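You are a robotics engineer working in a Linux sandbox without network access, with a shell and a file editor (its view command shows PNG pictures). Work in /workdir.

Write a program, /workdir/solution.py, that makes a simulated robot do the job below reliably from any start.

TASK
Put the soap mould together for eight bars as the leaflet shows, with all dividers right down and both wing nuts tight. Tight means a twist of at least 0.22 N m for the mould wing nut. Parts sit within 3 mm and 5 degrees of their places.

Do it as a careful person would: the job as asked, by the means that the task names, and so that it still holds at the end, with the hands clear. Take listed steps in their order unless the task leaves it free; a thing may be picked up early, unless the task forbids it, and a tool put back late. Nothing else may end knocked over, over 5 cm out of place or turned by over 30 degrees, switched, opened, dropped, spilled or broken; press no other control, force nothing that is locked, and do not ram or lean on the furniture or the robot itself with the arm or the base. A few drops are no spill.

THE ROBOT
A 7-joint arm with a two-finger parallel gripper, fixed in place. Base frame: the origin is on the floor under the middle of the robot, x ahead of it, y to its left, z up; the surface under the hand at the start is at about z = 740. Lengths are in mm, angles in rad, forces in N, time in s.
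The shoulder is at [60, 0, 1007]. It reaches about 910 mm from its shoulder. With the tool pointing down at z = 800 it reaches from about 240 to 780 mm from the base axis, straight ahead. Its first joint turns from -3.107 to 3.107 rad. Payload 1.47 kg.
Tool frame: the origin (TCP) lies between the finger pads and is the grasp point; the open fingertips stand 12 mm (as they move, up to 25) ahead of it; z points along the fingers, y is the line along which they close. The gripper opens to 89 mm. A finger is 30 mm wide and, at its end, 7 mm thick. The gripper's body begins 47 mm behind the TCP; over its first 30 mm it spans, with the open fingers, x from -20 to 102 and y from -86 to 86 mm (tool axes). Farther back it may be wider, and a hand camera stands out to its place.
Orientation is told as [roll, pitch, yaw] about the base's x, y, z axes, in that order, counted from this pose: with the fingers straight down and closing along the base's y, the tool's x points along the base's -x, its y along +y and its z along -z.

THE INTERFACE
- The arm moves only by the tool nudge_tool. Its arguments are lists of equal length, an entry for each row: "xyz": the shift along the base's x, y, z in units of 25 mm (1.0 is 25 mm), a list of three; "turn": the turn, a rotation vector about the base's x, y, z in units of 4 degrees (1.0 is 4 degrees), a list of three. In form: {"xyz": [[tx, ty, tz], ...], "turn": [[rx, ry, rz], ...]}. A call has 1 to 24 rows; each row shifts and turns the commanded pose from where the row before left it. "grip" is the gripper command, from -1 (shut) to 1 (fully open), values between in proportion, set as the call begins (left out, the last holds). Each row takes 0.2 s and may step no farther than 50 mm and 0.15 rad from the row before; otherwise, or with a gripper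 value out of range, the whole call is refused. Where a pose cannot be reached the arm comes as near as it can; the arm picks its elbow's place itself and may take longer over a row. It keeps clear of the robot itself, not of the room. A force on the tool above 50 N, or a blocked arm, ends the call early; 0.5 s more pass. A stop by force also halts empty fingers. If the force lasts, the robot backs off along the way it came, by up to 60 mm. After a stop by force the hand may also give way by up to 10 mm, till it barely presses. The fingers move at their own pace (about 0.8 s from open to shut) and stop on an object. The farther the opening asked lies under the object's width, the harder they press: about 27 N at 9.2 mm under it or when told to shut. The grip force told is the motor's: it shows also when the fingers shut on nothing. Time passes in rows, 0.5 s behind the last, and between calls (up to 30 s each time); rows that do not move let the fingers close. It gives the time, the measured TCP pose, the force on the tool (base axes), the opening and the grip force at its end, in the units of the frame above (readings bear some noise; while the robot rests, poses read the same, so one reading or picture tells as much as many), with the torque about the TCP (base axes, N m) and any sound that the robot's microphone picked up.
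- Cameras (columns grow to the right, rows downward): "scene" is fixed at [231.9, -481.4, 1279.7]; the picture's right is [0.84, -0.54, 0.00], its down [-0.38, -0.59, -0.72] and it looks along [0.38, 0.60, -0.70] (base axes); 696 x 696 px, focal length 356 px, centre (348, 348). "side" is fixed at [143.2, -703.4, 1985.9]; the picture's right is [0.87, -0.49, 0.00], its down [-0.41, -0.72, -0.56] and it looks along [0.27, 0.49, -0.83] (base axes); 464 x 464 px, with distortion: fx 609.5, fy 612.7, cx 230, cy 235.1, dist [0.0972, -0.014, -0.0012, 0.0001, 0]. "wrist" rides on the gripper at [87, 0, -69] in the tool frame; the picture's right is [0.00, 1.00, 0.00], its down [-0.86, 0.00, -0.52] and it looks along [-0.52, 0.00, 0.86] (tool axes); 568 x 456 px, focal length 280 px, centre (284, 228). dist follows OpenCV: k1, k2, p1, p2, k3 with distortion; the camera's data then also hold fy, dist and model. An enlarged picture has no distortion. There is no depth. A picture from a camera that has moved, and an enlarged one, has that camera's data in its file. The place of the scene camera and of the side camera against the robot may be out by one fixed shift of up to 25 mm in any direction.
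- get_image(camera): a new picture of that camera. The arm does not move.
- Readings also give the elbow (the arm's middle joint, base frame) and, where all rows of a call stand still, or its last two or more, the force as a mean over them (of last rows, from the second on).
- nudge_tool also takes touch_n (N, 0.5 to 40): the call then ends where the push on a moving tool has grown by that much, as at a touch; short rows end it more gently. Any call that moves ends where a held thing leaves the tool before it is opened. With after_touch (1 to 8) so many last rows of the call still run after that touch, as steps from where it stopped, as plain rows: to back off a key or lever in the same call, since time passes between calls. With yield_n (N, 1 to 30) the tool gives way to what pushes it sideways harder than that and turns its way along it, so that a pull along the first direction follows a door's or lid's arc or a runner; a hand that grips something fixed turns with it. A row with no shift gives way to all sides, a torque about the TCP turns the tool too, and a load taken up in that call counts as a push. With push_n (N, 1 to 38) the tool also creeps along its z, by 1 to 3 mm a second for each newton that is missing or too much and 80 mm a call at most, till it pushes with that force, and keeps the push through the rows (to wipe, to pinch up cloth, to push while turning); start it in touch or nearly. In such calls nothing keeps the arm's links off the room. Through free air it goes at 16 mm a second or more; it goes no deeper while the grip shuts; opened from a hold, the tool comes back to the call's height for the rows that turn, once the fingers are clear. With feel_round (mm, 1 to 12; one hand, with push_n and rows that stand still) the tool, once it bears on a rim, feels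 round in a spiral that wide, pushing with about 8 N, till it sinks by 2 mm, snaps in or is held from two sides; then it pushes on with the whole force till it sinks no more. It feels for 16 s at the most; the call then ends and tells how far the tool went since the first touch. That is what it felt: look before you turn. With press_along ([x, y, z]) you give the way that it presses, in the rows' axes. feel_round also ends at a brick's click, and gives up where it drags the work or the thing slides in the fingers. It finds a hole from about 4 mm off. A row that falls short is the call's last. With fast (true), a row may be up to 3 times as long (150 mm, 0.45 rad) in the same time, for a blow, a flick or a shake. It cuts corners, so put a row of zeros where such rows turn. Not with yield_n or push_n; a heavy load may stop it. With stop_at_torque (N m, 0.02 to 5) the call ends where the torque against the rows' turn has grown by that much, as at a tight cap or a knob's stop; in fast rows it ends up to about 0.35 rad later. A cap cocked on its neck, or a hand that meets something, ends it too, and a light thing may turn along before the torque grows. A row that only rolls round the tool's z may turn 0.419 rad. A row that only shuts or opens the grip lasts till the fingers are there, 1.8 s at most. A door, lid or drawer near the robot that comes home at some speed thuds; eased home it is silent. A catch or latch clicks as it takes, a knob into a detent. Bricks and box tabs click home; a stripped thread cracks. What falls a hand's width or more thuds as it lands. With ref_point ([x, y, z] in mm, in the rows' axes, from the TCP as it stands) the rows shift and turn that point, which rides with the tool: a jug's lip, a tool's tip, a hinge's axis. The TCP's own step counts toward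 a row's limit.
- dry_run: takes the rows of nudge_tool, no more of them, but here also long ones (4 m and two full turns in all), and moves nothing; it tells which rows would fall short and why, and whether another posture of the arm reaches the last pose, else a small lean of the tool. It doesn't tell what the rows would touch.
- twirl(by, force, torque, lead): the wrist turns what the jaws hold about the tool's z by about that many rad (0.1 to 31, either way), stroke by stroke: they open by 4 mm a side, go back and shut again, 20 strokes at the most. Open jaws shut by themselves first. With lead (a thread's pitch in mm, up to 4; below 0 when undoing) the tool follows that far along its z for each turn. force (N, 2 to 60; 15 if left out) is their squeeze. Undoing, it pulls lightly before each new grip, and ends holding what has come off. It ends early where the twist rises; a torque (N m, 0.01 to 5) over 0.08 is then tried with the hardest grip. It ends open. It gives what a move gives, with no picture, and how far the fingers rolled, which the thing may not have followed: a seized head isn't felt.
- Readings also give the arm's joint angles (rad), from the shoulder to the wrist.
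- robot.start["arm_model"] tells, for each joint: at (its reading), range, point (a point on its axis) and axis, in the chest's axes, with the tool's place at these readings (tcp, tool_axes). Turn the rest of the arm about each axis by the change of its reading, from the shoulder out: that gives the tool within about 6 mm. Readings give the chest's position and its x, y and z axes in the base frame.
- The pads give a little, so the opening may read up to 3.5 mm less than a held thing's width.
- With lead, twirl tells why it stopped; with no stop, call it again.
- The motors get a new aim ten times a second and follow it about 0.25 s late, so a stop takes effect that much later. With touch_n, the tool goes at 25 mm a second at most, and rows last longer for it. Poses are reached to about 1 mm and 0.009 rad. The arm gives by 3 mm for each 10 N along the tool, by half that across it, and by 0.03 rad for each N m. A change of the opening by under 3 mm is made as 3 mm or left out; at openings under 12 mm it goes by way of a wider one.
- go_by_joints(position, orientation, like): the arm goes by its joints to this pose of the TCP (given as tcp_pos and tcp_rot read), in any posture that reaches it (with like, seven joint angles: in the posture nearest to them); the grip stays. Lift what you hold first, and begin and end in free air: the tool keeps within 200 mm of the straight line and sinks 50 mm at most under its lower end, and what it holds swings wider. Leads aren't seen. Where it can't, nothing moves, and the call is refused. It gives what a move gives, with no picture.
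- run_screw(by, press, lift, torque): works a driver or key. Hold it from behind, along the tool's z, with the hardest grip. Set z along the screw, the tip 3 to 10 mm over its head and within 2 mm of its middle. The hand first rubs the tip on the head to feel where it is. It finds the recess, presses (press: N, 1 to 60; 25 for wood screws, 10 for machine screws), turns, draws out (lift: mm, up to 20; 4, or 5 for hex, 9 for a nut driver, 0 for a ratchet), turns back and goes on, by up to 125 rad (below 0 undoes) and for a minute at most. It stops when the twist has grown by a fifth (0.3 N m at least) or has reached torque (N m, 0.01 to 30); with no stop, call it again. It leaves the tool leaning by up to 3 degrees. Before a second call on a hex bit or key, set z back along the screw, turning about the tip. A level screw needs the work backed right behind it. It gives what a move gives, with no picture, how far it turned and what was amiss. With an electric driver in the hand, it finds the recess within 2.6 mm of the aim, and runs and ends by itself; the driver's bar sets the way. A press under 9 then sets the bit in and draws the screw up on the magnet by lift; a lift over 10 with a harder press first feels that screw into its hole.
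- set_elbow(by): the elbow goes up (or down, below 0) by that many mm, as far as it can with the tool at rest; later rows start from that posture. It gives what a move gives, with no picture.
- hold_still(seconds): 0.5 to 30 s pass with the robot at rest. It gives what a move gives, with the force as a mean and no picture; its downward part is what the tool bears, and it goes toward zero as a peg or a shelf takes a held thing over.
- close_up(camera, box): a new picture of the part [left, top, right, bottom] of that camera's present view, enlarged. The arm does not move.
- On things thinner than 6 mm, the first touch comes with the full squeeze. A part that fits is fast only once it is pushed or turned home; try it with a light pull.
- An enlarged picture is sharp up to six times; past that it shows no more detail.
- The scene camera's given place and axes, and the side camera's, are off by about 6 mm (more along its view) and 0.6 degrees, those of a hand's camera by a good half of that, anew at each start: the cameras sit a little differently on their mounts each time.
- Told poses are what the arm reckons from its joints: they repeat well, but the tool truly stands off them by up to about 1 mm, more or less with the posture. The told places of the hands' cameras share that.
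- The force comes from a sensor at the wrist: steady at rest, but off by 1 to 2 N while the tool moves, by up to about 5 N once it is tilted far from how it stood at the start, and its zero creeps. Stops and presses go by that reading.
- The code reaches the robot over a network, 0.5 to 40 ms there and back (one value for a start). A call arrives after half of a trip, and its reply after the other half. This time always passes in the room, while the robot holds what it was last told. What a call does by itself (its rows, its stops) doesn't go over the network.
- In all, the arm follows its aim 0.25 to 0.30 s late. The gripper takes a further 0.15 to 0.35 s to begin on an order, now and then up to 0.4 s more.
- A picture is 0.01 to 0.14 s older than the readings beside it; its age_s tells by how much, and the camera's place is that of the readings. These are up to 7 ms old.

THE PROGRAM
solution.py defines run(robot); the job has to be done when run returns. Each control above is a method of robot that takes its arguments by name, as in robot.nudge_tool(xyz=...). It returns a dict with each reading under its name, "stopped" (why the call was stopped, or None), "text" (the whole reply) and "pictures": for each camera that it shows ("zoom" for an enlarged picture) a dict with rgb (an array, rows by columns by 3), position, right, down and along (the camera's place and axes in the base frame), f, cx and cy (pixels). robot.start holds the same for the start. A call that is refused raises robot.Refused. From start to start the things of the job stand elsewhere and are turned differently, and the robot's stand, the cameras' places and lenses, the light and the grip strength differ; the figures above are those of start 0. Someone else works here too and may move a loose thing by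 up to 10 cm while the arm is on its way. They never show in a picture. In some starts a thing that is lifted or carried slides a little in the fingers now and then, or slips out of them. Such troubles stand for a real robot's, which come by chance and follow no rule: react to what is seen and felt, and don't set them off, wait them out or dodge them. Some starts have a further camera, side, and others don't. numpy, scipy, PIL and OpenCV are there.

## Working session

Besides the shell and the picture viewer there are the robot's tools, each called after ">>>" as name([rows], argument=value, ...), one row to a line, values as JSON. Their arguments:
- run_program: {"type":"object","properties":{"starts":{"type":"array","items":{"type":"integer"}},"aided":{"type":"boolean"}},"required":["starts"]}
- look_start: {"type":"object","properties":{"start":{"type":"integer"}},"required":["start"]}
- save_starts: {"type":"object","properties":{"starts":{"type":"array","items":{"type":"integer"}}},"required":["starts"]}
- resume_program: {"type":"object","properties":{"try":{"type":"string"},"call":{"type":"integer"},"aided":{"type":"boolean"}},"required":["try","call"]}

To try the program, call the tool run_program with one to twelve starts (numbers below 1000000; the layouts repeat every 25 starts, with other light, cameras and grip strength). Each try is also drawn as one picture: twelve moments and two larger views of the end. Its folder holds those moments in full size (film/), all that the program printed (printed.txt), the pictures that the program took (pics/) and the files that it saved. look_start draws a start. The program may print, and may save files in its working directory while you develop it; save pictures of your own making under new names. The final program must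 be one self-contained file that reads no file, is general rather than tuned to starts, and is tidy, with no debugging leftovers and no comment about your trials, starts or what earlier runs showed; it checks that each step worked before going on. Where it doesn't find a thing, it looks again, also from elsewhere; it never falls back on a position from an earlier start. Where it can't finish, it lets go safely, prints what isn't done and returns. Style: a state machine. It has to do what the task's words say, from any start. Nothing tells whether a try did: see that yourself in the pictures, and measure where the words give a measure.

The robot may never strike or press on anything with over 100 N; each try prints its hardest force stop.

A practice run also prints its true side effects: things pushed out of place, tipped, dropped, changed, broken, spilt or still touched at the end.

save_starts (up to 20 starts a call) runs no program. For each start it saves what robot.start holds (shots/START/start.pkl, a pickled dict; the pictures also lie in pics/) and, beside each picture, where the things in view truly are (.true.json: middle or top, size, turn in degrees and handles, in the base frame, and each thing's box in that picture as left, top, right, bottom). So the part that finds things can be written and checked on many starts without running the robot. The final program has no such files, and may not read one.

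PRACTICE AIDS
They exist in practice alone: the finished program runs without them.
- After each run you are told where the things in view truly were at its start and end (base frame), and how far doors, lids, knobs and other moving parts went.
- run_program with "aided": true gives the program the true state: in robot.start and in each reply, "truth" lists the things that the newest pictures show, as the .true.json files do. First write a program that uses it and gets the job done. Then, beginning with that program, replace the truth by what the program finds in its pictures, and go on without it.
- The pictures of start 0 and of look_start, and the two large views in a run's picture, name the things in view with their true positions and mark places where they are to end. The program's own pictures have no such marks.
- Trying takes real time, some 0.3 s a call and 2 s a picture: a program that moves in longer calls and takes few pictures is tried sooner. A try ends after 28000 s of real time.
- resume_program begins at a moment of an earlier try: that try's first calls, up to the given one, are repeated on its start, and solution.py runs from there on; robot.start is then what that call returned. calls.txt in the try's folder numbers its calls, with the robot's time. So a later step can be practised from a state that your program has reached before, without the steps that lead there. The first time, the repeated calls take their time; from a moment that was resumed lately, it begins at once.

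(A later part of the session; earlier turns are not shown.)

```bash
cd /workdir && cat src/g_bench.py src/d_find.py; sed -n 296,303p src/h_job.py
```

```text
# ---------------------------------------------------------------- what is known of the table

WORK_AREA = ((190, -690), (900, 700))
SURVEY_SPOTS = ((-52, 480), (-34, 630), (-17, 400), (0, 630), (17, 400), (34, 630), (52, 480))
TALLEST_PART = TABLE_Z + RACK_FLOOR + SIDE.size[2]
PARTS = ((BAR, 2), (SIDE, 2), (END, 2), (LONG_DIVIDER, 1), (CROSS_DIVIDER, 3))

FIXED = np.full(6, 1e-6)
ON_TABLE = slack(3, 3, 0.4, 0.08, 0.08, 1)
IN_SEAT = slack(0.6, 0.6, 0.2, 0.3, 0.05, 0.3)
AT_REST = slack(4, 3, 3, 2, 1.5, 1.5)
LEVEL_IN_FINGERS = slack(0.5, 0.1, 0.001, 0.1, 0.001, 0.1)


def in_fingers(part):
    """How a held part can shift: in the plane of the pads, not across it."""
    across = np.abs(part.pose[1, :3])
    return np.r_[0.1 + 2 * (1 - across), (0.1 + 1.5 * across) * DEG]


def where_seen(part):
    """The freedom of a part seen before: one that stands or lies level keeps its height."""
    up = np.abs(part.pose[2, :3])
    if up.max() < math.cos(1.2 * DEG):
        return AT_REST
    return np.r_[0.3 + 4 * (1 - up), (0.4 + 1.5 * up) * DEG]


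class Bench:
    """The things on the table as far as they are known, and the ways to look at them and to move among them."""

    def __init__(self, robot):
        self.arm = Arm(robot)
        self.eye = Eye(robot.start["pictures"]["wrist"], self.arm.tool)
        self.lens = View(robot.start["pictures"]["wrist"], self.arm.tool, self.arm.opening)
        self.grey = self.lens.grey()
        self.base, self.fixtures, self.loose, self.seats = None, [TABLE], [], mould_seats()

    @property
    def placed(self):
        return [seat.part for seat in self.seats if seat.part]

    @property
    def boards(self):
        return [part for part in self.placed if part.shape is not NUT]

    @property
    def things(self):
        return [thing for thing in self.fixtures + [self.base] + self.placed + self.loose if thing and not thing.held]

    @property
    def load(self):
        return next((part for part in self.loose if part.held), None)

    def others(self, *bodies):
        return [thing for thing in self.things if thing is not TABLE and thing not in bodies]

    # -- moving

    def go(self, target, margin=10.0):
        """Takes the hand and its load to the pose, over everything on the way and where possible not over the mould."""
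        arm, load = self.arm, self.load
        points = skin(np.r_[finger_boxes(arm.opening), HAND_BOXES[:5]])
        if load:
            points = np.r_[points, apply(load.pose, skin(load.shape.hull))]
        relief, options = Relief(self.others(), margin), []
        floor = TABLE_Z if gap(arm.aim, target)[0] < 40 else TALLEST_PART
        for detour, distances in enumerate(((340, 560), (300, 300), (400, 400), (500, 500), (600, 600))):
            way = arm.route(target, 0, distances)
            poses = [tool for start, stop in zip(way, way[1:] + [target]) for tool in arm.between(start, stop, 10, 0.06)]
            height = max(tool[2, 3] + np.max(np.maximum(relief.under(at), floor) + margin - at[:, 2])
                         for tool in poses for at in [apply(tool, points)])
            inside = np.abs(apply(inv(self.base.pose), [tool[:3, 3] for tool in poses])) if load else np.ones((1, 3))
            exposure = np.sum(np.all(inside[:, :2] < (END_X + 10, GROOVE_Y + 20), axis=1)) if load else 0
            options.append((height + 4 * exposure + 0.3 * len(poses) + 5 * (detour > 0), height, distances))
        _, height, distances = min(options)
        arm.travel(arm.route(target, height, distances), target)

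    def overhead(self, point, height):
        """The tool's pose at which the camera, at this height, looks down on the point as steeply as the wrist allows."""
        arm, mount = self.arm, self.eye.mount
        for pitch in np.linspace(CAMERA_TILT, 0, 8):
            axes = tool_axes(arm.bearing(point), pitch)
            sight = axes @ mount[:3, 2]
            camera = np.r_[point[:2], TABLE_Z] + sight * (height - TABLE_Z) / sight[2]
            values = arm.polar(pose(camera - axes @ mount[:3, 3], axes))
            values[1] = max(values[1], 290)
            if arm.wrist(arm.from_polar(values))[0] > 0.3:
                break
        return arm.eased(values)

    # -- looking

    def view_from(self, tool):
        self.go(tool)
        return self.arm.look()

    def scan_table(self, mirrored=False):
        """Views of the whole table; mirrored, the near and the far viewpoints change places."""
        spots = [self.arm.shoulder + (1030 - distance if mirrored else distance) * rot(EZ * bearing * DEG)[:, 0]
                 for bearing, distance in SURVEY_SPOTS]
        views = [self.view_from(self.overhead(spot, 1170)) for spot in spots]
        self.grey = np.median([view.grey() for view in views], axis=0)
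        return views

    def scan_round(self, point, height=1090.0):
        """Views of the surroundings of a point from four sides."""
        turn = rot(EZ * self.arm.bearing(point))
        return [self.view_from(self.overhead(point + turn @ (out, aside, 0), height))
                for out, aside in ((-90, -70), (50, -90), (70, 70), (-70, 90))]

    def close_view(self, body, span=64.0):
        """An enlarged picture round a small thing, some `span` mm high."""
        arm, lens = self.arm, self.lens
        frame = arm.tool @ body.pose if body.held else body.frame
        point = apply(inv(arm.tool @ self.eye.mount) @ frame, body.shape.middle)
        half = min(max(span * lens.f / point[2], lens.height / 6), lens.height) / 2
        half = np.array([half * lens.width / lens.height, half])
        middle = np.clip(lens.pixels(point), half, (lens.width, lens.height) - half)
        return arm.look(np.r_[middle - half, middle + half])

    def outline(self, views):
        return NutOutline(self.eye, views, self.grey, self.things)

    def find(self, search, shape, attitudes, area, tries=1):
        """The part of this shape that the views bear out best, or None."""
        found = []
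        for attitude in attitudes:
            frames = []
            for score, frame in search.rectangles(shape, attitude, area):
                if len(frames) < tries and score > 0.25 and all(
                        norm(apply(frame, shape.middle) - apply(other, shape.middle)) > 12 for other in frames):
                    frames.append(frame)
                    up = np.round(np.abs(attitude.face[2]))
                    turns = [np.eye(4), turned_over(shape, up)]
                    if attitude.spans[0]:
                        turns += [turn @ turned_over(shape, EX) for turn in turns]
                    part, freedom = Body(shape, frame), AT_REST if attitude.spans[0] else slack(3, 2, 1, 0.3, 1, 1)
                    match = self.eye.best_fit(search.views, part, [frame @ turn for turn in turns], freedom,
                                              search.known, (3, 2, 1.5))
                    if match.convincing:
                        found.append((score + match.share, part))
        return max(found, key=lambda entry: entry[0], default=(0, None))[1]

    def find_base(self, views):
        """The pose of the base, or None."""
        level = TABLE_Z + BASE_HEIGHT
        known = [thing for thing in self.fixtures + self.loose if thing is not TABLE]
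        candidates = Search(self.eye, views, known).rectangles(BASE, Attitude(np.eye(3), (level, level)), WORK_AREA)
        base = Body(BASE, candidates[0][1])
        match = self.eye.fit(views, {base: ON_TABLE * 3}, known, (8, 5, 4, 3))[base]
        return flat_pose(*base.pose[:2, 3], level, yaw_of(base.pose)) if match.share > 0.4 else None

    def calibrate(self, views):
        """Fits the camera's seat on the hand to the fingers and to views of the bare base; tells whether they then agree."""
        free = {self.base: slack(10, 10, 0.1, 0.02, 0.02, 2)}
        self.eye.fit(views, free, (), (18, 15, 12, 9, 7, 5, 3, 2, 1.2), slack(4, 4, 4, 0.5, 0.5, 0.5))
        self.arm.grip(0)
        self.eye.centre_on_fingers(self.arm.look())
        matches = self.eye.fit(views, free, (), (2, 1.2, 0.8), slack(4, 0.05, 4, 0.5, 0.5, 0.5))
        return matches[self.base].share > 0.87

    def find_parts(self, views):
        """Finds the leaflet, the racks and the parts as they are laid out."""
        search, upright = Search(self.eye, views, [self.base]), np.eye(3)
        frame = search.leaflet(((680, -500), (1100, 500)))
        if frame is not None:
            self.fixtures.append(Body(LEAFLET, frame))
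            search.add(self.fixtures[-1])
        for shape, count in PARTS:
            top = TABLE_Z + shape.size[2]
            heights = {BAR: (top, top), SIDE: (top, top + RACK_FLOOR)}.get(shape, (top + RACK_FLOOR,) * 2)
            for _ in range(count):
                part = self.find(search, shape, [Attitude(upright, heights, (0, 0.04 * (shape is SIDE), math.pi))], WORK_AREA, 2)
                if part:
                    self.loose.append(part)
                    search.add(part)
        self.loose += [Body(NUT, pose(place - NUT.middle)) for _, place in search.brass_spots(WORK_AREA)[:2]]
        for rack, shapes in ((LONG_RACK, [LONG_DIVIDER]), (SHORT_RACK, [END, CROSS_DIVIDER])):
            boards = [part.pose for part in self.loose if part.shape in shapes]
            if boards:
                place = np.median([board[:2, 3] for board in boards], axis=0)
                self.fixtures.append(Body(rack, flat_pose(*place, TABLE_Z + RACK_FLOOR, yaw_of(boards[0]))))

    def find_stray(self, views, shape, area):
        """Looks for a part that may rest in any way, on the table or on other things."""
        search = Search(self.eye, views, self.others())
        if shape is NUT:
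            taken = [thing.middle for thing in self.things if thing.shape is NUT]
            return next((Body(NUT, pose(place - NUT.middle)) for _, place in search.brass_spots(area)
                         if all(norm((place - other)[:2]) > 18 for other in taken)), None)
        _, thickness, height = shape.size
        attitudes = [Attitude(rot(EX * math.pi / 2), (TABLE_Z + thickness, TABLE_Z + 110), (1.1, 0.8, math.pi)),
                     Attitude(np.eye(3), (TABLE_Z + 0.8 * height, TABLE_Z + 135), (0.6, 0.7, math.pi))]
        return self.find(search, shape, attitudes, area, 3)

    def sight_mould(self, views=None):
        """Fits the mould and a held board to a new picture, or to these; gives the matches."""
        views, load = views or [self.arm.look()], self.load
        held = {load: FIXED} if load and load.shape is not NUT else {}
        clear = dict.fromkeys(held, LEVEL_IN_FINGERS) if load and load.shape.colour != "wood" else held
        before = {body: body.pose for body in [self.base, *self.boards, *held]}
        self.eye.fit(views, {self.base: ON_TABLE, **dict.fromkeys(self.boards, FIXED), **held}, self.things, (4, 2.5, 1.5))
        matches = self.eye.fit(views, {self.base: ON_TABLE, **dict.fromkeys(self.boards, IN_SEAT), **clear},
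                               self.things, (1.2, 0.8, 0.6))
        for body, match in matches.items():
            if match.belied:
                body.pose = before[body]
        return matches

    def mould_match(self, matches):
        """The match of the base and the boards in it, taken as one."""
        own = [matches[body] for body in [self.base] + self.boards]
        return Match(sum(match.seen for match in own), sum(match.found for match in own))

    def mould_stands(self):
        matches = self.sight_mould()
        return self.mould_match(matches).share > 0.6 and not any(matches[part].belied for part in self.boards)

    def sight_load(self):
        """Fits the held board to a picture and gives the match; a poor fit leaves its pose as it was."""
        load, before = self.load, self.load.pose
        match = self.eye.fit([self.arm.look()], {load: in_fingers(load)}, self.things, (3, 1.5, 0.8))[load]
        if not match.convincing:
            load.pose = before
        return match


# ---------------------------------------------------------------- finding things on the table

HALF_TURN = spin(EZ * math.pi)


def outline_mask(eye, view, frame, solids, grow=0):
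    """The pixels that the boxes cover."""
    mask = np.zeros((view.height, view.width), np.uint8)
    to_camera = inv(eye.camera(view)) @ frame
    for solid in grown(solids, grow):
        points = apply(to_camera, corners(solid))
        if points[:, 2].max() > 10:
            points[:, 2] = np.maximum(points[:, 2], 10)
            cv2.fillConvexPoly(mask, cv2.convexHull(np.int32(np.round(view.pixels(points)))), 1)
    return mask > 0


def skin(solids, spacing=16.0):
    """Points over the faces of the boxes."""
    points = []
    for low, high in solids:
        grid = np.array(list(itertools.product(*(np.linspace(a, b, math.ceil((b - a) / spacing) + 1)
                                                 for a, b in zip(low, high)))))
        points.append(grid[np.any((grid == low) | (grid == high), axis=1)])
    return np.concatenate(points)


def table_grid(area):
    """A table of points, 3 mm apart, over an area of the table."""
    (x0, y0), (x1, y1) = area
    return np.float32(np.moveaxis(np.mgrid[x0:x1:3, y0:y1:3, TABLE_Z:TABLE_Z + 1], 0, -1)[:, :, 0])


class Relief:
    """The height of the known things over a grid on the table."""
    CELL, ORIGIN, CELLS = 3.0, np.array([0.0, -900.0]), (400, 600)

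    def __init__(self, bodies, grow=0.0):
        self.heights = np.full(self.CELLS, TABLE_Z)
        for body in bodies:
            for solid in grown(body.shape.hull, grow):
                low, high = np.sort(self.cell_of(apply(body.frame, corners(solid))), axis=0)[[0, -1]]
                window = tuple(slice(first, last + 1) for first, last in zip(low, high))
                places = self.ORIGIN + self.CELL * np.moveaxis(np.mgrid[window], 0, -1)
                tops = 2000 - first_hit(np.dstack([places, np.full(places.shape[:2], 2000)]), -EZ, body.frame, solid[None])
                self.heights[window] = np.maximum(self.heights[window], tops)

    def cell_of(self, points):
        return np.clip(np.int32((points[..., :2] - self.ORIGIN) / self.CELL + 0.5), 0, np.subtract(self.CELLS, 1))

    def under(self, points):
        cells = self.cell_of(points)
        return self.heights[cells[..., 0], cells[..., 1]]


@dataclass
class Attitude:
    """A way to rest: the turn that brings a face up, that face's heights, and the span of its roll, pitch and yaw."""
    face: np.ndarray
    heights: tuple
    spans: tuple = (0.0, 0.0, math.pi)


class Search:
    """Looks in several views for a part's upper face: a rectangle of its colour, brighter than what is round it."""

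    def __init__(self, eye, views, known):
        self.eye, self.views, self.known = eye, views, []
        self.random = np.random.default_rng(len(known))
        self.depths = [np.where(outline_mask(eye, view, view.tool, np.r_[finger_boxes(view.opening), HAND_BOXES[:1]], 3),
                                0, 3000).astype(np.float32) for view in views]
        self.covers = [np.full(depth.shape, "", "U5") for depth in self.depths]
        self.add(*known)

    def add(self, *bodies):
        """Takes bodies as known: they hide what is behind them and account for their own colour."""
        self.known += bodies
        self.relief = Relief([body for body in self.known if not body.held], -1.0)
        for body, (view, depth, cover) in itertools.product(bodies, zip(self.views, self.depths, self.covers)):
            frame = view.frame_of(body)
            rows, columns = np.nonzero(outline_mask(self.eye, view, frame, body.shape.hull, 3))
            start, rays = self.eye.camera(view)[:3, 3], self.eye.rays(view, np.c_[columns, rows])
            depth[rows, columns] = np.minimum(depth[rows, columns], first_hit(start, rays, frame, body.shape.hull))
            cover[rows, columns] = body.shape.colour.split()[-1]

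    def layers(self, colour):
        """For each view: the key channel, the colour's likeness, its part that is not accounted for, and depth."""
        for view, depth, cover in zip(self.views, self.depths, self.covers):
            like = view.likeness(colour)
            key = view.key(colour) / view.grey().mean() if colour in KEY_CHANNEL else like
            yield np.float32(np.dstack([key, like, like * (cover != colour.split()[-1]), depth]))

    def readings(self, layers, points):
        """What each view's layers hold at a table of points, and which of these the view shows."""
        for view, layer in zip(self.views, layers):
            to_camera = np.float32(inv(self.eye.camera(view)))
            in_camera = (points.reshape(-1, 3) @ to_camera[:3, :3].T + to_camera[:3, 3]).reshape(points.shape)
            values = cv2.remap(layer, np.float32(view.pixels(in_camera)), None, cv2.INTER_LINEAR)
            yield values, in_camera[..., 2] < values[..., 3] + 4

    def presence(self, layers, points, own_colour=0.0):
        """How surely the views show the colour at the points, counting less where known things have it."""
        total, count = 0.0, 0.5
        for values, shown in self.readings(layers, points):
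            total, count = total + shown * (values[..., 2] + own_colour * (values[..., 1] - values[..., 2])), count + shown
        return total / count

    def scores(self, layers, size, centres, axes, blur):
        """How well rectangles with these centres and axes fit; `blur` is how far their edges may be off."""
        spread = np.linspace(-0.44, 0.44, 6)
        rim = np.array([(x, side / 2, 0) for side in (-1, 1) for x in spread]
                       + [(side / 2, y, 0) for side in (-1, 1) for y in (-0.25, 0.25)])
        out = np.trunc(2 * rim)
        local = np.r_[rim * size - out * np.minimum(blur, size / 2), rim * size + out * (blur + 0.7)]
        points = np.float32(centres[:, None] + local @ np.swapaxes(axes, 1, 2))
        total, count = 0.0, 0.5
        for values, shown in self.readings(layers, points):
            (inside, outside), shown = np.split(values, 2, axis=1), np.logical_and(*np.split(shown, 2, axis=1))
            step = np.clip(5 * (inside[..., 0] - outside[..., 0]), -0.5, 1)
            total = total + shown * (inside[..., 1] * (0.6 * step + 0.3) + 0.4 * inside[..., 2] - 0.3)
            count = count + shown
        spine = points[:, :len(rim)] - 0.8 * size[2] * axes[:, None, :, 2]
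        sunk = np.mean(np.clip((self.relief.under(spine) - spine[..., 2] - 3) / 6, 0, 1), axis=1)
        return (total / count) @ np.r_[np.full(12, 0.7 / 12), np.full(4, 0.3 / 4)] - 0.5 * sunk

    def rectangles(self, shape, attitude, area):
        """The likeliest poses of the shape in this attitude, with their scores."""
        layers, random = list(self.layers(shape.colour)), self.random
        size = np.abs(attitude.face @ shape.size)
        spans = np.array(attitude.spans)
        places = np.float32(random.uniform(np.r_[area[0], attitude.heights[0]], np.r_[area[1], attitude.heights[1]],
                                           (600, 600, 3)))
        odds = (self.presence(layers, places, 0.5) ** 4).ravel() + 1e-9
        centres = places.reshape(-1, 3)[random.choice(odds.size, 20000, p=odds / odds.sum(dtype=float))]
        angles = random.uniform(-spans, spans, centres.shape) * random.random((len(centres), 1)) ** (1, 1, 0)
        for blur, count in ((5, 400), (5, 300), (4, 300), (4, 200), (3, 200), (3, 100), (2, 100), (2, 100), (1.5, 40)):
            axes = Rotation.from_euler("xyz", angles).as_matrix()
            scores = self.scores(layers, size, centres, axes, blur)
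            order = np.argsort(-scores)
            niches = np.round(np.c_[centres / (4 * blur), wrap(angles[:, 2], math.pi) / 0.15])[order]
            best = order[np.sort(np.unique(niches, axis=0, return_index=True)[1])[:count]]
            results = [(scores[k], pose(centres[k], axes[k])) for k in best]
            parents = np.repeat(best, 4000 // len(best))
            stride = blur * random.random((len(parents), 1)) * (np.diff(parents, prepend=-1) == 0)[:, None]
            moves = random.normal(size=(len(parents), 3)) * stride * (4, 1, 2)
            centres = centres[parents] + np.einsum("nij,nj->ni", axes[parents], moves)
            centres[:, 2] = np.clip(centres[:, 2], *attitude.heights)
            angles = angles[parents] + random.normal(size=(len(parents), 3)) * stride * (5, 4, 2) / size[[1, 0, 0]]
            angles[:, :2] = np.clip(angles[:, :2], -spans[:2], spans[:2])
        to_shape = shift(z=-size[2] / 2) @ pose(axes=attitude.face) @ shift(*-shape.middle)
        return [(score, frame @ to_shape) for score, frame in results]

    def leaflet(self, area):
        """The pose of the leaflet, from the straight edge along which it stands on the table; None if none is seen."""
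        places = table_grid(area)
        white = np.uint8(self.presence(self.layers(LEAFLET.colour), places) > 0.45)
        patches = cv2.findContours(white, cv2.RETR_EXTERNAL, cv2.CHAIN_APPROX_SIMPLE)[0]
        if max(map(cv2.contourArea, patches), default=0) < 1000:
            return None
        paper = cv2.fillConvexPoly(0 * white, cv2.convexHull(max(patches, key=cv2.contourArea)), 1) > 0
        fronts = {}
        for yaw in np.arange(-40, 41, 2) * DEG:
            depths = places[paper] @ rot(EZ * yaw)[:, 0]
            fronts[yaw] = places[paper][depths < depths.min() + 14]
        yaw = max(fronts, key=lambda angle: len(fronts[angle]))
        return flat_pose(*fronts[yaw].mean(axis=0), yaw - math.pi / 2) @ shift(y=-8) @ spin(EX * LEAFLET_SLOPE)

    def brass_spots(self, area):
        """Places where the views agree on brass that lies on top of the known things, the surest first."""
        places = table_grid(area)
        places[..., 2] = self.relief.under(places) + NUT.middle[2]
        amount = cv2.GaussianBlur(np.float32(self.presence(self.layers("brass"), places)), (0, 0), 2.5)
        peaks = (amount == ndimage.maximum_filter(amount, 15)) & (amount > 0.05)
        return sorted(zip(amount[peaks], places[peaks]), key=lambda spot: -spot[0])
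            tools = [pose(spot - fingertip_reach(0) * axes[:, 2], axes) for axes in leans]
            tools = [shift(z=level - apply(tool, corners(finger_boxes(0)[0]))[:, 2].min()) @ tool for tool in tools]
            for tool in [tool for tool in tools if strain(arm, tool, seat.entry + 6) < math.inf][:1]:
                arm.line(shift(z=seat.entry + 6) @ tool, step=8, touch_n=4)
                for step in (3, 1.5):
                    arm.line(shift(z=-5) @ tool, step=step, touch_n=6)
                heights.append(arm.tool[2, 3] - tool[2, 3])
                arm.line(shift(z=seat.entry + 6) @ tool, step=10)
```

```bash
cd /workdir && cat src/f_plan.py src/f_plan_nut.py
```

```text
# ---------------------------------------------------------------- planning grasps

TABLE = Body(Shape("table", "grey", (30, 30, 30)), pose((0, 0, TABLE_Z)))
TABLE.shape.solids = box(-2000, 2000, -2000, 2000, -100, 0)[None]
REACH_MARGIN = 10.0
STANDOFF = 55.0
STEEPEST_LEAN = 66 * DEG


@dataclass(eq=False)
class Seat:
    """A place in the mould, in the frame of the base; a part meets it `entry` mm before it is home."""
    name: str
    shape: Shape
    pose: np.ndarray
    entry: float
    part: Body = None


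def mould_seats():
    """The seats in the order of the leaflet."""
    quarter, bar_top = math.pi / 2, WALL_HEIGHT + BAR_THICKNESS
    return ([Seat("a long side", SIDE, flat_pose(0, y, WALL_HEIGHT, yaw), GROOVE_DEPTH)
             for y, yaw in ((-GROOVE_Y, 0), (GROOVE_Y, math.pi))]
            + [Seat("a short end", END, flat_pose(x, 0, WALL_HEIGHT, yaw), WALL_HEIGHT)
               for x, yaw in ((-END_X, -quarter), (END_X, quarter))]
            + [Seat("the long divider", LONG_DIVIDER, flat_pose(0, 0, WALL_HEIGHT), WALL_HEIGHT)]
            + [Seat("a cross divider", CROSS_DIVIDER, flat_pose(x, 0, WALL_HEIGHT, quarter), WALL_HEIGHT)
               for x in CROSS_X]
            + [Seat("a clamp bar", BAR, flat_pose(x, 0, bar_top, quarter), STUD_HEIGHT - WALL_HEIGHT)
               for x in (-STUD_X, STUD_X)]
            + [Seat("a wing nut", NUT, flat_pose(x, 0, bar_top), STUD_HEIGHT - bar_top) for x in (-STUD_X, STUD_X)])


def separation(frame, solids, other_frame, other_solids):
    """A lower bound on the distance between two sets of boxes; below zero where they overlap."""
    own, other = frame[:3, :3].T, other_frame[:3, :3].T
    crossed = np.cross(own[:, None], other[None]).reshape(-1, 3)
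    axes = np.r_[own, other, unit(crossed[np.linalg.norm(crossed, axis=1) > 0.05])]
    (middle, half), (other_middle, other_half) = (
        (apply(f, boxes.mean(axis=1)) @ axes.T, (boxes[:, 1] - boxes[:, 0]) / 2 @ np.abs(axes @ f[:3, :3]).T)
        for f, boxes in ((frame, solids), (other_frame, other_solids)))
    return (np.abs(middle[:, None] - other_middle) - half[:, None] - other_half).max(axis=2).min()


def clearance(frame, solids, bodies):
    return min((separation(frame, solids, body.frame, body.shape.solids) for body in bodies), default=math.inf)


def hand_clearance(tool, opening, bodies):
    return clearance(tool, np.r_[finger_boxes(opening), HAND_BOXES], bodies)


def strain(arm, tool, rise):
    """How awkward it is for the arm to work at a pose and `rise` mm above it; infinite where it cannot."""
    lean = math.atan2(norm(tool[:2, 2]), -tool[2, 2])
    if lean > STEEPEST_LEAN:
        return math.inf
    spare = min(arm.spare_reach(tool), arm.spare_reach(shift(z=rise) @ tool))
    if spare < REACH_MARGIN:
        return math.inf
    bend, twist = arm.wrist(tool)
    if bend < LEAST_BEND or abs(twist) > MOST_TWIST:
        return math.inf
    return (max(0.0, 30 - spare) / 10 + max(0.0, abs(twist) - 2.6) * 12 + 0.1 * abs(twist) + max(0.0, 0.4 - bend) * 12
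            + max(0.0, lean - 48 * DEG) / (4 * DEG))


def cheapest(options, surcharge):
    """Of (cost, option) pairs the option that is cheapest once a surcharge, dear to work out, is added."""
    best = math.inf, None
    for cost, option in sorted(options, key=lambda pair: pair[0]):
        if cost >= best[0]:
            break
        best = min(best, (cost + surcharge(option), option), key=lambda pair: pair[0])
    return best[1]


@dataclass(eq=False)
class Grasp:
    """The tool's pose in the part's frame as the fingers close, and once they have drawn the part square."""
    closing: np.ndarray
    holding: np.ndarray
    width: float
    play: float
    cost: float

    @property
    def opening(self):
        return self.width + 2 * self.play

    def crowding(self, tool, around):
        """The cost of what is near the hand at this pose of the tool and on its way there."""
        room = min(hand_clearance(tool @ shift(z=-back), self.opening, around) for back in (0, STANDOFF))
        return max(0.0, 5 - room) / 2 if room > 1 else math.inf


def grasp_from_above(width, offset, depth, yaw, pitch, roll=0.0, play=7.0, cost=0.0):
    tip = (offset, 0, 15.5 * abs(math.sin(pitch)) - depth)
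    closing, holding = (pose(tip, tool_axes(yaw, pitch, lean)) @ shift(z=-fingertip_reach(width)) for lean in (roll, 0))
    return Grasp(closing, holding, width, play, cost + abs(pitch) / (6 * DEG) + abs(roll) / (4 * DEG) + (7 - play) / 2)


@functools.cache
def seating_grasps(shape):
    """Ways to hold a part by its faces so that it can go into the mould with an end or a notch in the camera's view.

    The offsets count away from the camera's side.
    """
    offsets = {SIDE: (0, -25, 25, -50, 50, -75, 75), LONG_DIVIDER: (-20, -35, 0, 25, -60, 50),
               BAR: (0, -20, 20, -40, 40)}.get(shape, (22, 17, 28, 11, -24, -32))
    depths = (11, 16) if shape is BAR else (28, 21)
    rolls = (0, -8, 8, -16, 16) if shape is BAR else (0,)
    return [grasp_from_above(shape.size[1], -offset * math.cos(yaw), depth, yaw, pitch * DEG, roll * DEG, play,
                             0.7 * rank + 3 * (depth != depths[0]))
            for (rank, offset), depth, yaw, pitch, roll, play in itertools.product(
                enumerate(offsets), depths, (0, math.pi), (0, 8, -8, 16, -16, 24, 32, 40, 48), rolls, (7, 3.5))]


@functools.cache
def shifting_grasps(shape):
    """Ways to hold a part from any of its four long faces, only to set it down in another way."""
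    result = []
    for quarters in range(4):
        stance = turned_over(shape, EX, quarters * math.pi / 2)
        length, width, height = np.abs(stance[:3, :3] @ shape.size)
        top = stance @ shift(*shape.middle + EZ * height / 2)
        if shape is BAR and quarters % 2:
            top, width = shift(z=(width - BAR_THICKNESS) / 2) @ top, BAR_THICKNESS
        for offset, yaw, pitch, depth, play in itertools.product(
                (0, -0.15, 0.15, -0.3, 0.3), (0, math.pi), (0, -12, 12, -28, 28, -45, 45),
                (min(height - 1.2, 26), min(height / 2, 14)) if height > 6 else (height - 1.2,), (7, 3.5)):
            grasp = grasp_from_above(width, offset * length, depth, yaw, pitch * DEG, 0, play,
                                     abs(offset) * length / 15 + 3 * (depth < min(height - 2, 20)))
            result.append(replace(grasp, closing=top @ grasp.closing, holding=top @ grasp.holding))
    return [grasp for grasp in result if separation(grasp.closing, HAND_BOXES, np.eye(4), shape.hull) > 3]


@dataclass(eq=False)
class Plan:
    """Takes the part, thought of as turned by one of its symmetries, into a seat or else through poses to rest."""
    part: Body
    symmetry: np.ndarray
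    grasp: Grasp
    seat: Seat = None
    rest: list = None


def plan_seating(arm, base, parts, seats, things):
    """The easiest way to bring one of the parts into one of the seats, or None."""
    shape, options = seats[0].shape, []
    for grasp in seating_grasps(shape):
        puts = [(strain(arm, base.pose @ seat.pose @ grasp.holding, seat.entry + 10), seat) for seat in seats]
        for part, turn in itertools.product(parts, symmetries(shape)):
            take = grasp.cost + strain(arm, part.frame @ turn @ grasp.closing, 40)
            options += [(take + put, Plan(part, turn, grasp, seat)) for put, seat in puts]

    def crowding(plan):
        around, grasp = [thing for thing in things if thing is not plan.part], plan.grasp
        cost = grasp.crowding(plan.part.frame @ plan.symmetry @ grasp.closing, around)
        return cost + (cost < math.inf and grasp.crowding(base.pose @ plan.seat.pose @ grasp.holding, around))
    return cheapest(options, crowding)


def table_spots(arm):
    """Places on the table within easy reach."""
    spots = [np.r_[arm.shoulder[:2] + distance * np.array([math.cos(bearing), math.sin(bearing)]), TABLE_Z]
             for bearing in np.arange(-56, 57, 7) * DEG for distance in (330, 400, 470, 540, 610)]
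    return [spot for spot in spots if spot[0] > 330 and abs(spot[1]) < 470]


def free_spots(arm, things, count):
    """The places that have the most room round them."""
    relief = Relief(things)
    room = ndimage.distance_transform_edt(relief.heights <= TABLE_Z + 1) * relief.CELL
    return sorted(table_spots(arm), key=lambda spot: -room[tuple(relief.cell_of(spot))])[:count]


def resting(frame, shape, level):
    """The pose raised or lowered until the shape rests on the level."""
    return shift(z=level - apply(frame, corners(shape.bounds))[:, 2].min()) @ frame


def plan_standing(arm, shape, grasp, things):
    """The tool's pose that stands a held board on a free spot near by."""
    around, options = [thing for thing in things if thing is not TABLE], []
    for spot, yaw in itertools.product(free_spots(arm, things, 14), np.arange(12) * math.pi / 6):
        rest = resting(flat_pose(*spot, yaw), shape, TABLE_Z)
        tool, room = rest @ grasp.holding, clearance(rest, shape.solids, around)
        options.append((strain(arm, tool, 100) + max(0.0, 40 - room) / 2 + gap(tool, arm.aim)[0] / 150
                        + abs(arm.heading(tool) - arm.heading(arm.aim)), tool))
    tool = cheapest(options, lambda option: grasp.crowding(option, around))
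    if tool is None:
        raise Trouble("there is no room to stand the %s on the table" % shape.name)
    return tool


def propping(shape, slot, width):
    """Poses in which a divider, set on end into a wide slot, leans more and more until the pegs hold it."""
    half = shape.size[1] / 2
    most = math.atan((width - 1.65 * half) / PEG_HEIGHT)
    for lean in np.linspace(most / 2, most, 10):
        yield slot @ shift(y=PEG_HEIGHT / 2 * math.tan(lean), z=half * math.sin(lean)) @ spin(EX * lean)


def rests(arm, shape, things):
    """Ways to leave a part, each with its cost: upright, on end or flat.

    A divider is too thin to stand, so it is propped on end in a rack.
    """
    quarter, to_middle = math.pi / 2, shift(*-shape.middle)
    attitudes = [(spin(EX * side * quarter), 9) for side in (-1, 1)]
    if shape not in DIVIDERS:
        attitudes += [(spin(EY * side * quarter), 3) for side in (-1, 1)] + [(np.eye(4), 0)]
    for (rank, spot), (attitude, cost), yaw in itertools.product(
            enumerate(free_spots(arm, things, 10)), attitudes, np.arange(8) * math.pi / 4):
        frame = flat_pose(*spot, arm.bearing(spot) + yaw) @ attitude @ to_middle
        yield cost + rank / 4, [resting(frame, shape, TABLE_Z)]
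    racks = [thing for thing in things if thing.shape in WIDE_SLOTS and shape in DIVIDERS]
    for rack, row, side, lean, end, edge in itertools.product(racks, *[(-1, 1)] * 5):
        x, y, width = WIDE_SLOTS[rack.shape]
        slot = rack.pose @ flat_pose(row * x, side * y, 0, (lean + 1) * quarter)
        on_end = shift(z=shape.size[0] / 2) @ spin(EZ * (edge + 1) * quarter) @ spin(EY * end * quarter) @ to_middle
        yield 3 + (15 - width) / 2, [foot @ on_end for foot in propping(shape, slot, width)]


def plan_shifting(arm, base, part, seats, things, held=None):
    """A way to set the part down so that it can then be seated, or at least lies flat and free; None if none."""
    around, shape = [thing for thing in things if thing is not part], part.shape
    takes = [(0.0, held)] if held else [(grasp.cost + strain(arm, part.frame @ grasp.closing, 40), grasp)
                                        for grasp in shifting_grasps(shape)]
    if not held:
        takes = [(cost + grasp.crowding(part.frame @ grasp.closing, around), grasp)
                 for cost, grasp in takes if cost < math.inf]
    takes = [take for take in sorted(takes, key=lambda take: take[0])[:40] if take[0] < math.inf]
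    others = [thing for thing in around if thing is not TABLE]
    options, outlook = [], {}
    for rest_cost, rest in rests(arm, shape, around):
        ends = rest[::max(1, len(rest) - 1)]
        near = [thing for thing in others if len(rest) == 1 or thing.shape not in WIDE_SLOTS]
        if min(clearance(frame, shape.solids, near) for frame in ends) > (30 if len(rest) == 1 else 12):
            options += [(cost + rest_cost + max(strain(arm, frame @ grasp.holding, 40) for frame in ends),
                         Plan(part, np.eye(4), grasp, rest=rest)) for cost, grasp in takes]

    def surcharge(plan):
        rest, grasp = plan.rest, plan.grasp
        if outlook.get(id(rest)) == math.inf:
            return math.inf
        cost = max(grasp.crowding(frame @ grasp.holding, around) for frame in (rest[0], rest[-1]))
        if cost < math.inf and id(rest) not in outlook:
            if abs(rest[-1][2, 1]) > 0.99:
                outlook[id(rest)] = 12.0
            else:
                outlook[id(rest)] = 0.0 if plan_seating(arm, base, [Body(shape, rest[-1])], seats, around) else math.inf
        return cost + outlook.get(id(rest), 0.0)
    return cheapest(options, surcharge)


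# ---------------------------------------------------------------- planning for the wing nuts

STAND_UP_PITCH = 63 * DEG


@dataclass
class NutGrasp:
    """How a nut is taken, and whether it can be screwed on that way or has to be set down again."""
    tool: np.ndarray
    width: float
    for_screwing: bool

    @property
    def opening(self):
        return self.width + 10


def stands(frame):
    return frame[2, 2] > math.cos(12 * DEG)


def nut_grasps(frame):
    """Ways to take a nut from where it rests, with their cost."""
    level = apply(frame, np.concatenate(NUT_PIECES))[:, 2].min()
    holds = [(EX, TIP_HEIGHT, WING_SPAN), (EY, 5.0, 2 * HUB_RADIUS) if stands(frame) else (EZ, NUT.middle[2], NUT.size[2])]
    for (across, height, width), flip, pitch, roll, aside in itertools.product(
            holds, (-1, 1), (0, -3, -10, 10, -20, 20, -30, 30), (0, -7, 7), (0, -7, 7)):
        closing, point = frame[:3, :3] @ across, apply(frame, (0, 0, height))
        flat, droop = closing * (1, 1, 0), max(0.0, width / 2 * abs(closing[2]) - 1.3) * (across is EX)
        if norm(flat) < 0.88:
            continue
        width *= norm(flat) if across is EX else 1
        axes = tool_axes(math.atan2(flat[1], flat[0]) + flip * math.pi / 2, pitch * DEG, roll * DEG)
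        axes = rot(0.07 * np.cross(flat, closing)) @ axes
        for_screwing = across is EY and pitch == roll == aside == 0
        for_tipping = across is EX and aside < 0 and pitch <= 0 and axes[:, 0] @ frame[:3, 2] > 0.7
        cost = 0 if for_screwing or for_tipping else 8 + abs(aside) / 2
        tool = pose(point - axes @ (aside, 0, fingertip_reach(width)), axes)
        lowest = apply(tool, corners(box(-15.5, 15.5, -width / 2 - 7, width / 2 + 7, 0, fingertip_reach(width))))
        depth = (lowest[:, 2].min() - level) / -axes[2, 2]
        if depth - droop > 1.8:
            cost += abs(pitch + 2) / 6 + abs(roll) / 4 + max(0.0, 4 - depth + droop)
            yield cost, NutGrasp(tool @ shift(z=depth), width, for_screwing)


def plan_nut_grasp(arm, nut, things, like=None):
    """The best way to take the nut, or None; a way `like` an earlier one is preferred."""
    around = [thing for thing in things if thing not in (nut, TABLE)]
    options = [(cost + strain(arm, grasp.tool, 40) + (0 if like is None else gap(like, grasp.tool)[1] / 3), grasp)
               for cost, grasp in nut_grasps(nut.pose)]
    for cost, grasp in sorted(options, key=lambda option: option[0]):
        if cost < math.inf and min(hand_clearance(shift(z=rise) @ grasp.tool, grasp.opening, around)
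                                   for rise in (0, 30)) > 1.5:
            return grasp
    return None


def plan_nut_rest(arm, nut, things):
    """The tool's pose that sets the held nut down on a free spot: tipped up onto its hub, or level."""
    around = [thing for thing in things if thing not in (nut, TABLE)]
    here, options = arm.aim @ nut.pose, []
    for spot, heading in itertools.product(table_spots(arm), np.arange(-105, 106, 15) * DEG):
        axes = tool_axes(arm.bearing(spot) + heading)
        if tool_axes(0, STAND_UP_PITCH)[2] @ nut.pose[:3, 2] > math.cos(36 * DEG) > here[2, 2]:
            axes = axes @ rot(EY * STAND_UP_PITCH)
        else:
            axis = axes @ nut.pose[:3, 2]
            wanted = EZ if here[2, 2] > 0.7 else unit(axis * (1, 1, 0))
            axes = rot(unit(np.cross(axis, wanted)) * math.acos(min(axis @ wanted, 1))) @ axes
        tool = set_down(pose(spot, axes @ nut.pose[:3, :3]), TABLE_Z) @ inv(nut.pose)
        options.append((strain(arm, tool, 40) + norm(spot[:2] - here[:2, 3]) / 150 + abs(norm(spot[:2]) - 540) / 150
                        + abs(heading - arm.heading(arm.aim)) / 3, tool))

    def crowding(tool):
        room = min(hand_clearance(tool, 60, around), clearance(tool @ nut.pose, NUT.solids, around) - 30)
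        return max(0, 50 - room) / 10 if room > 10 else math.inf
    return cheapest(options, crowding)
```

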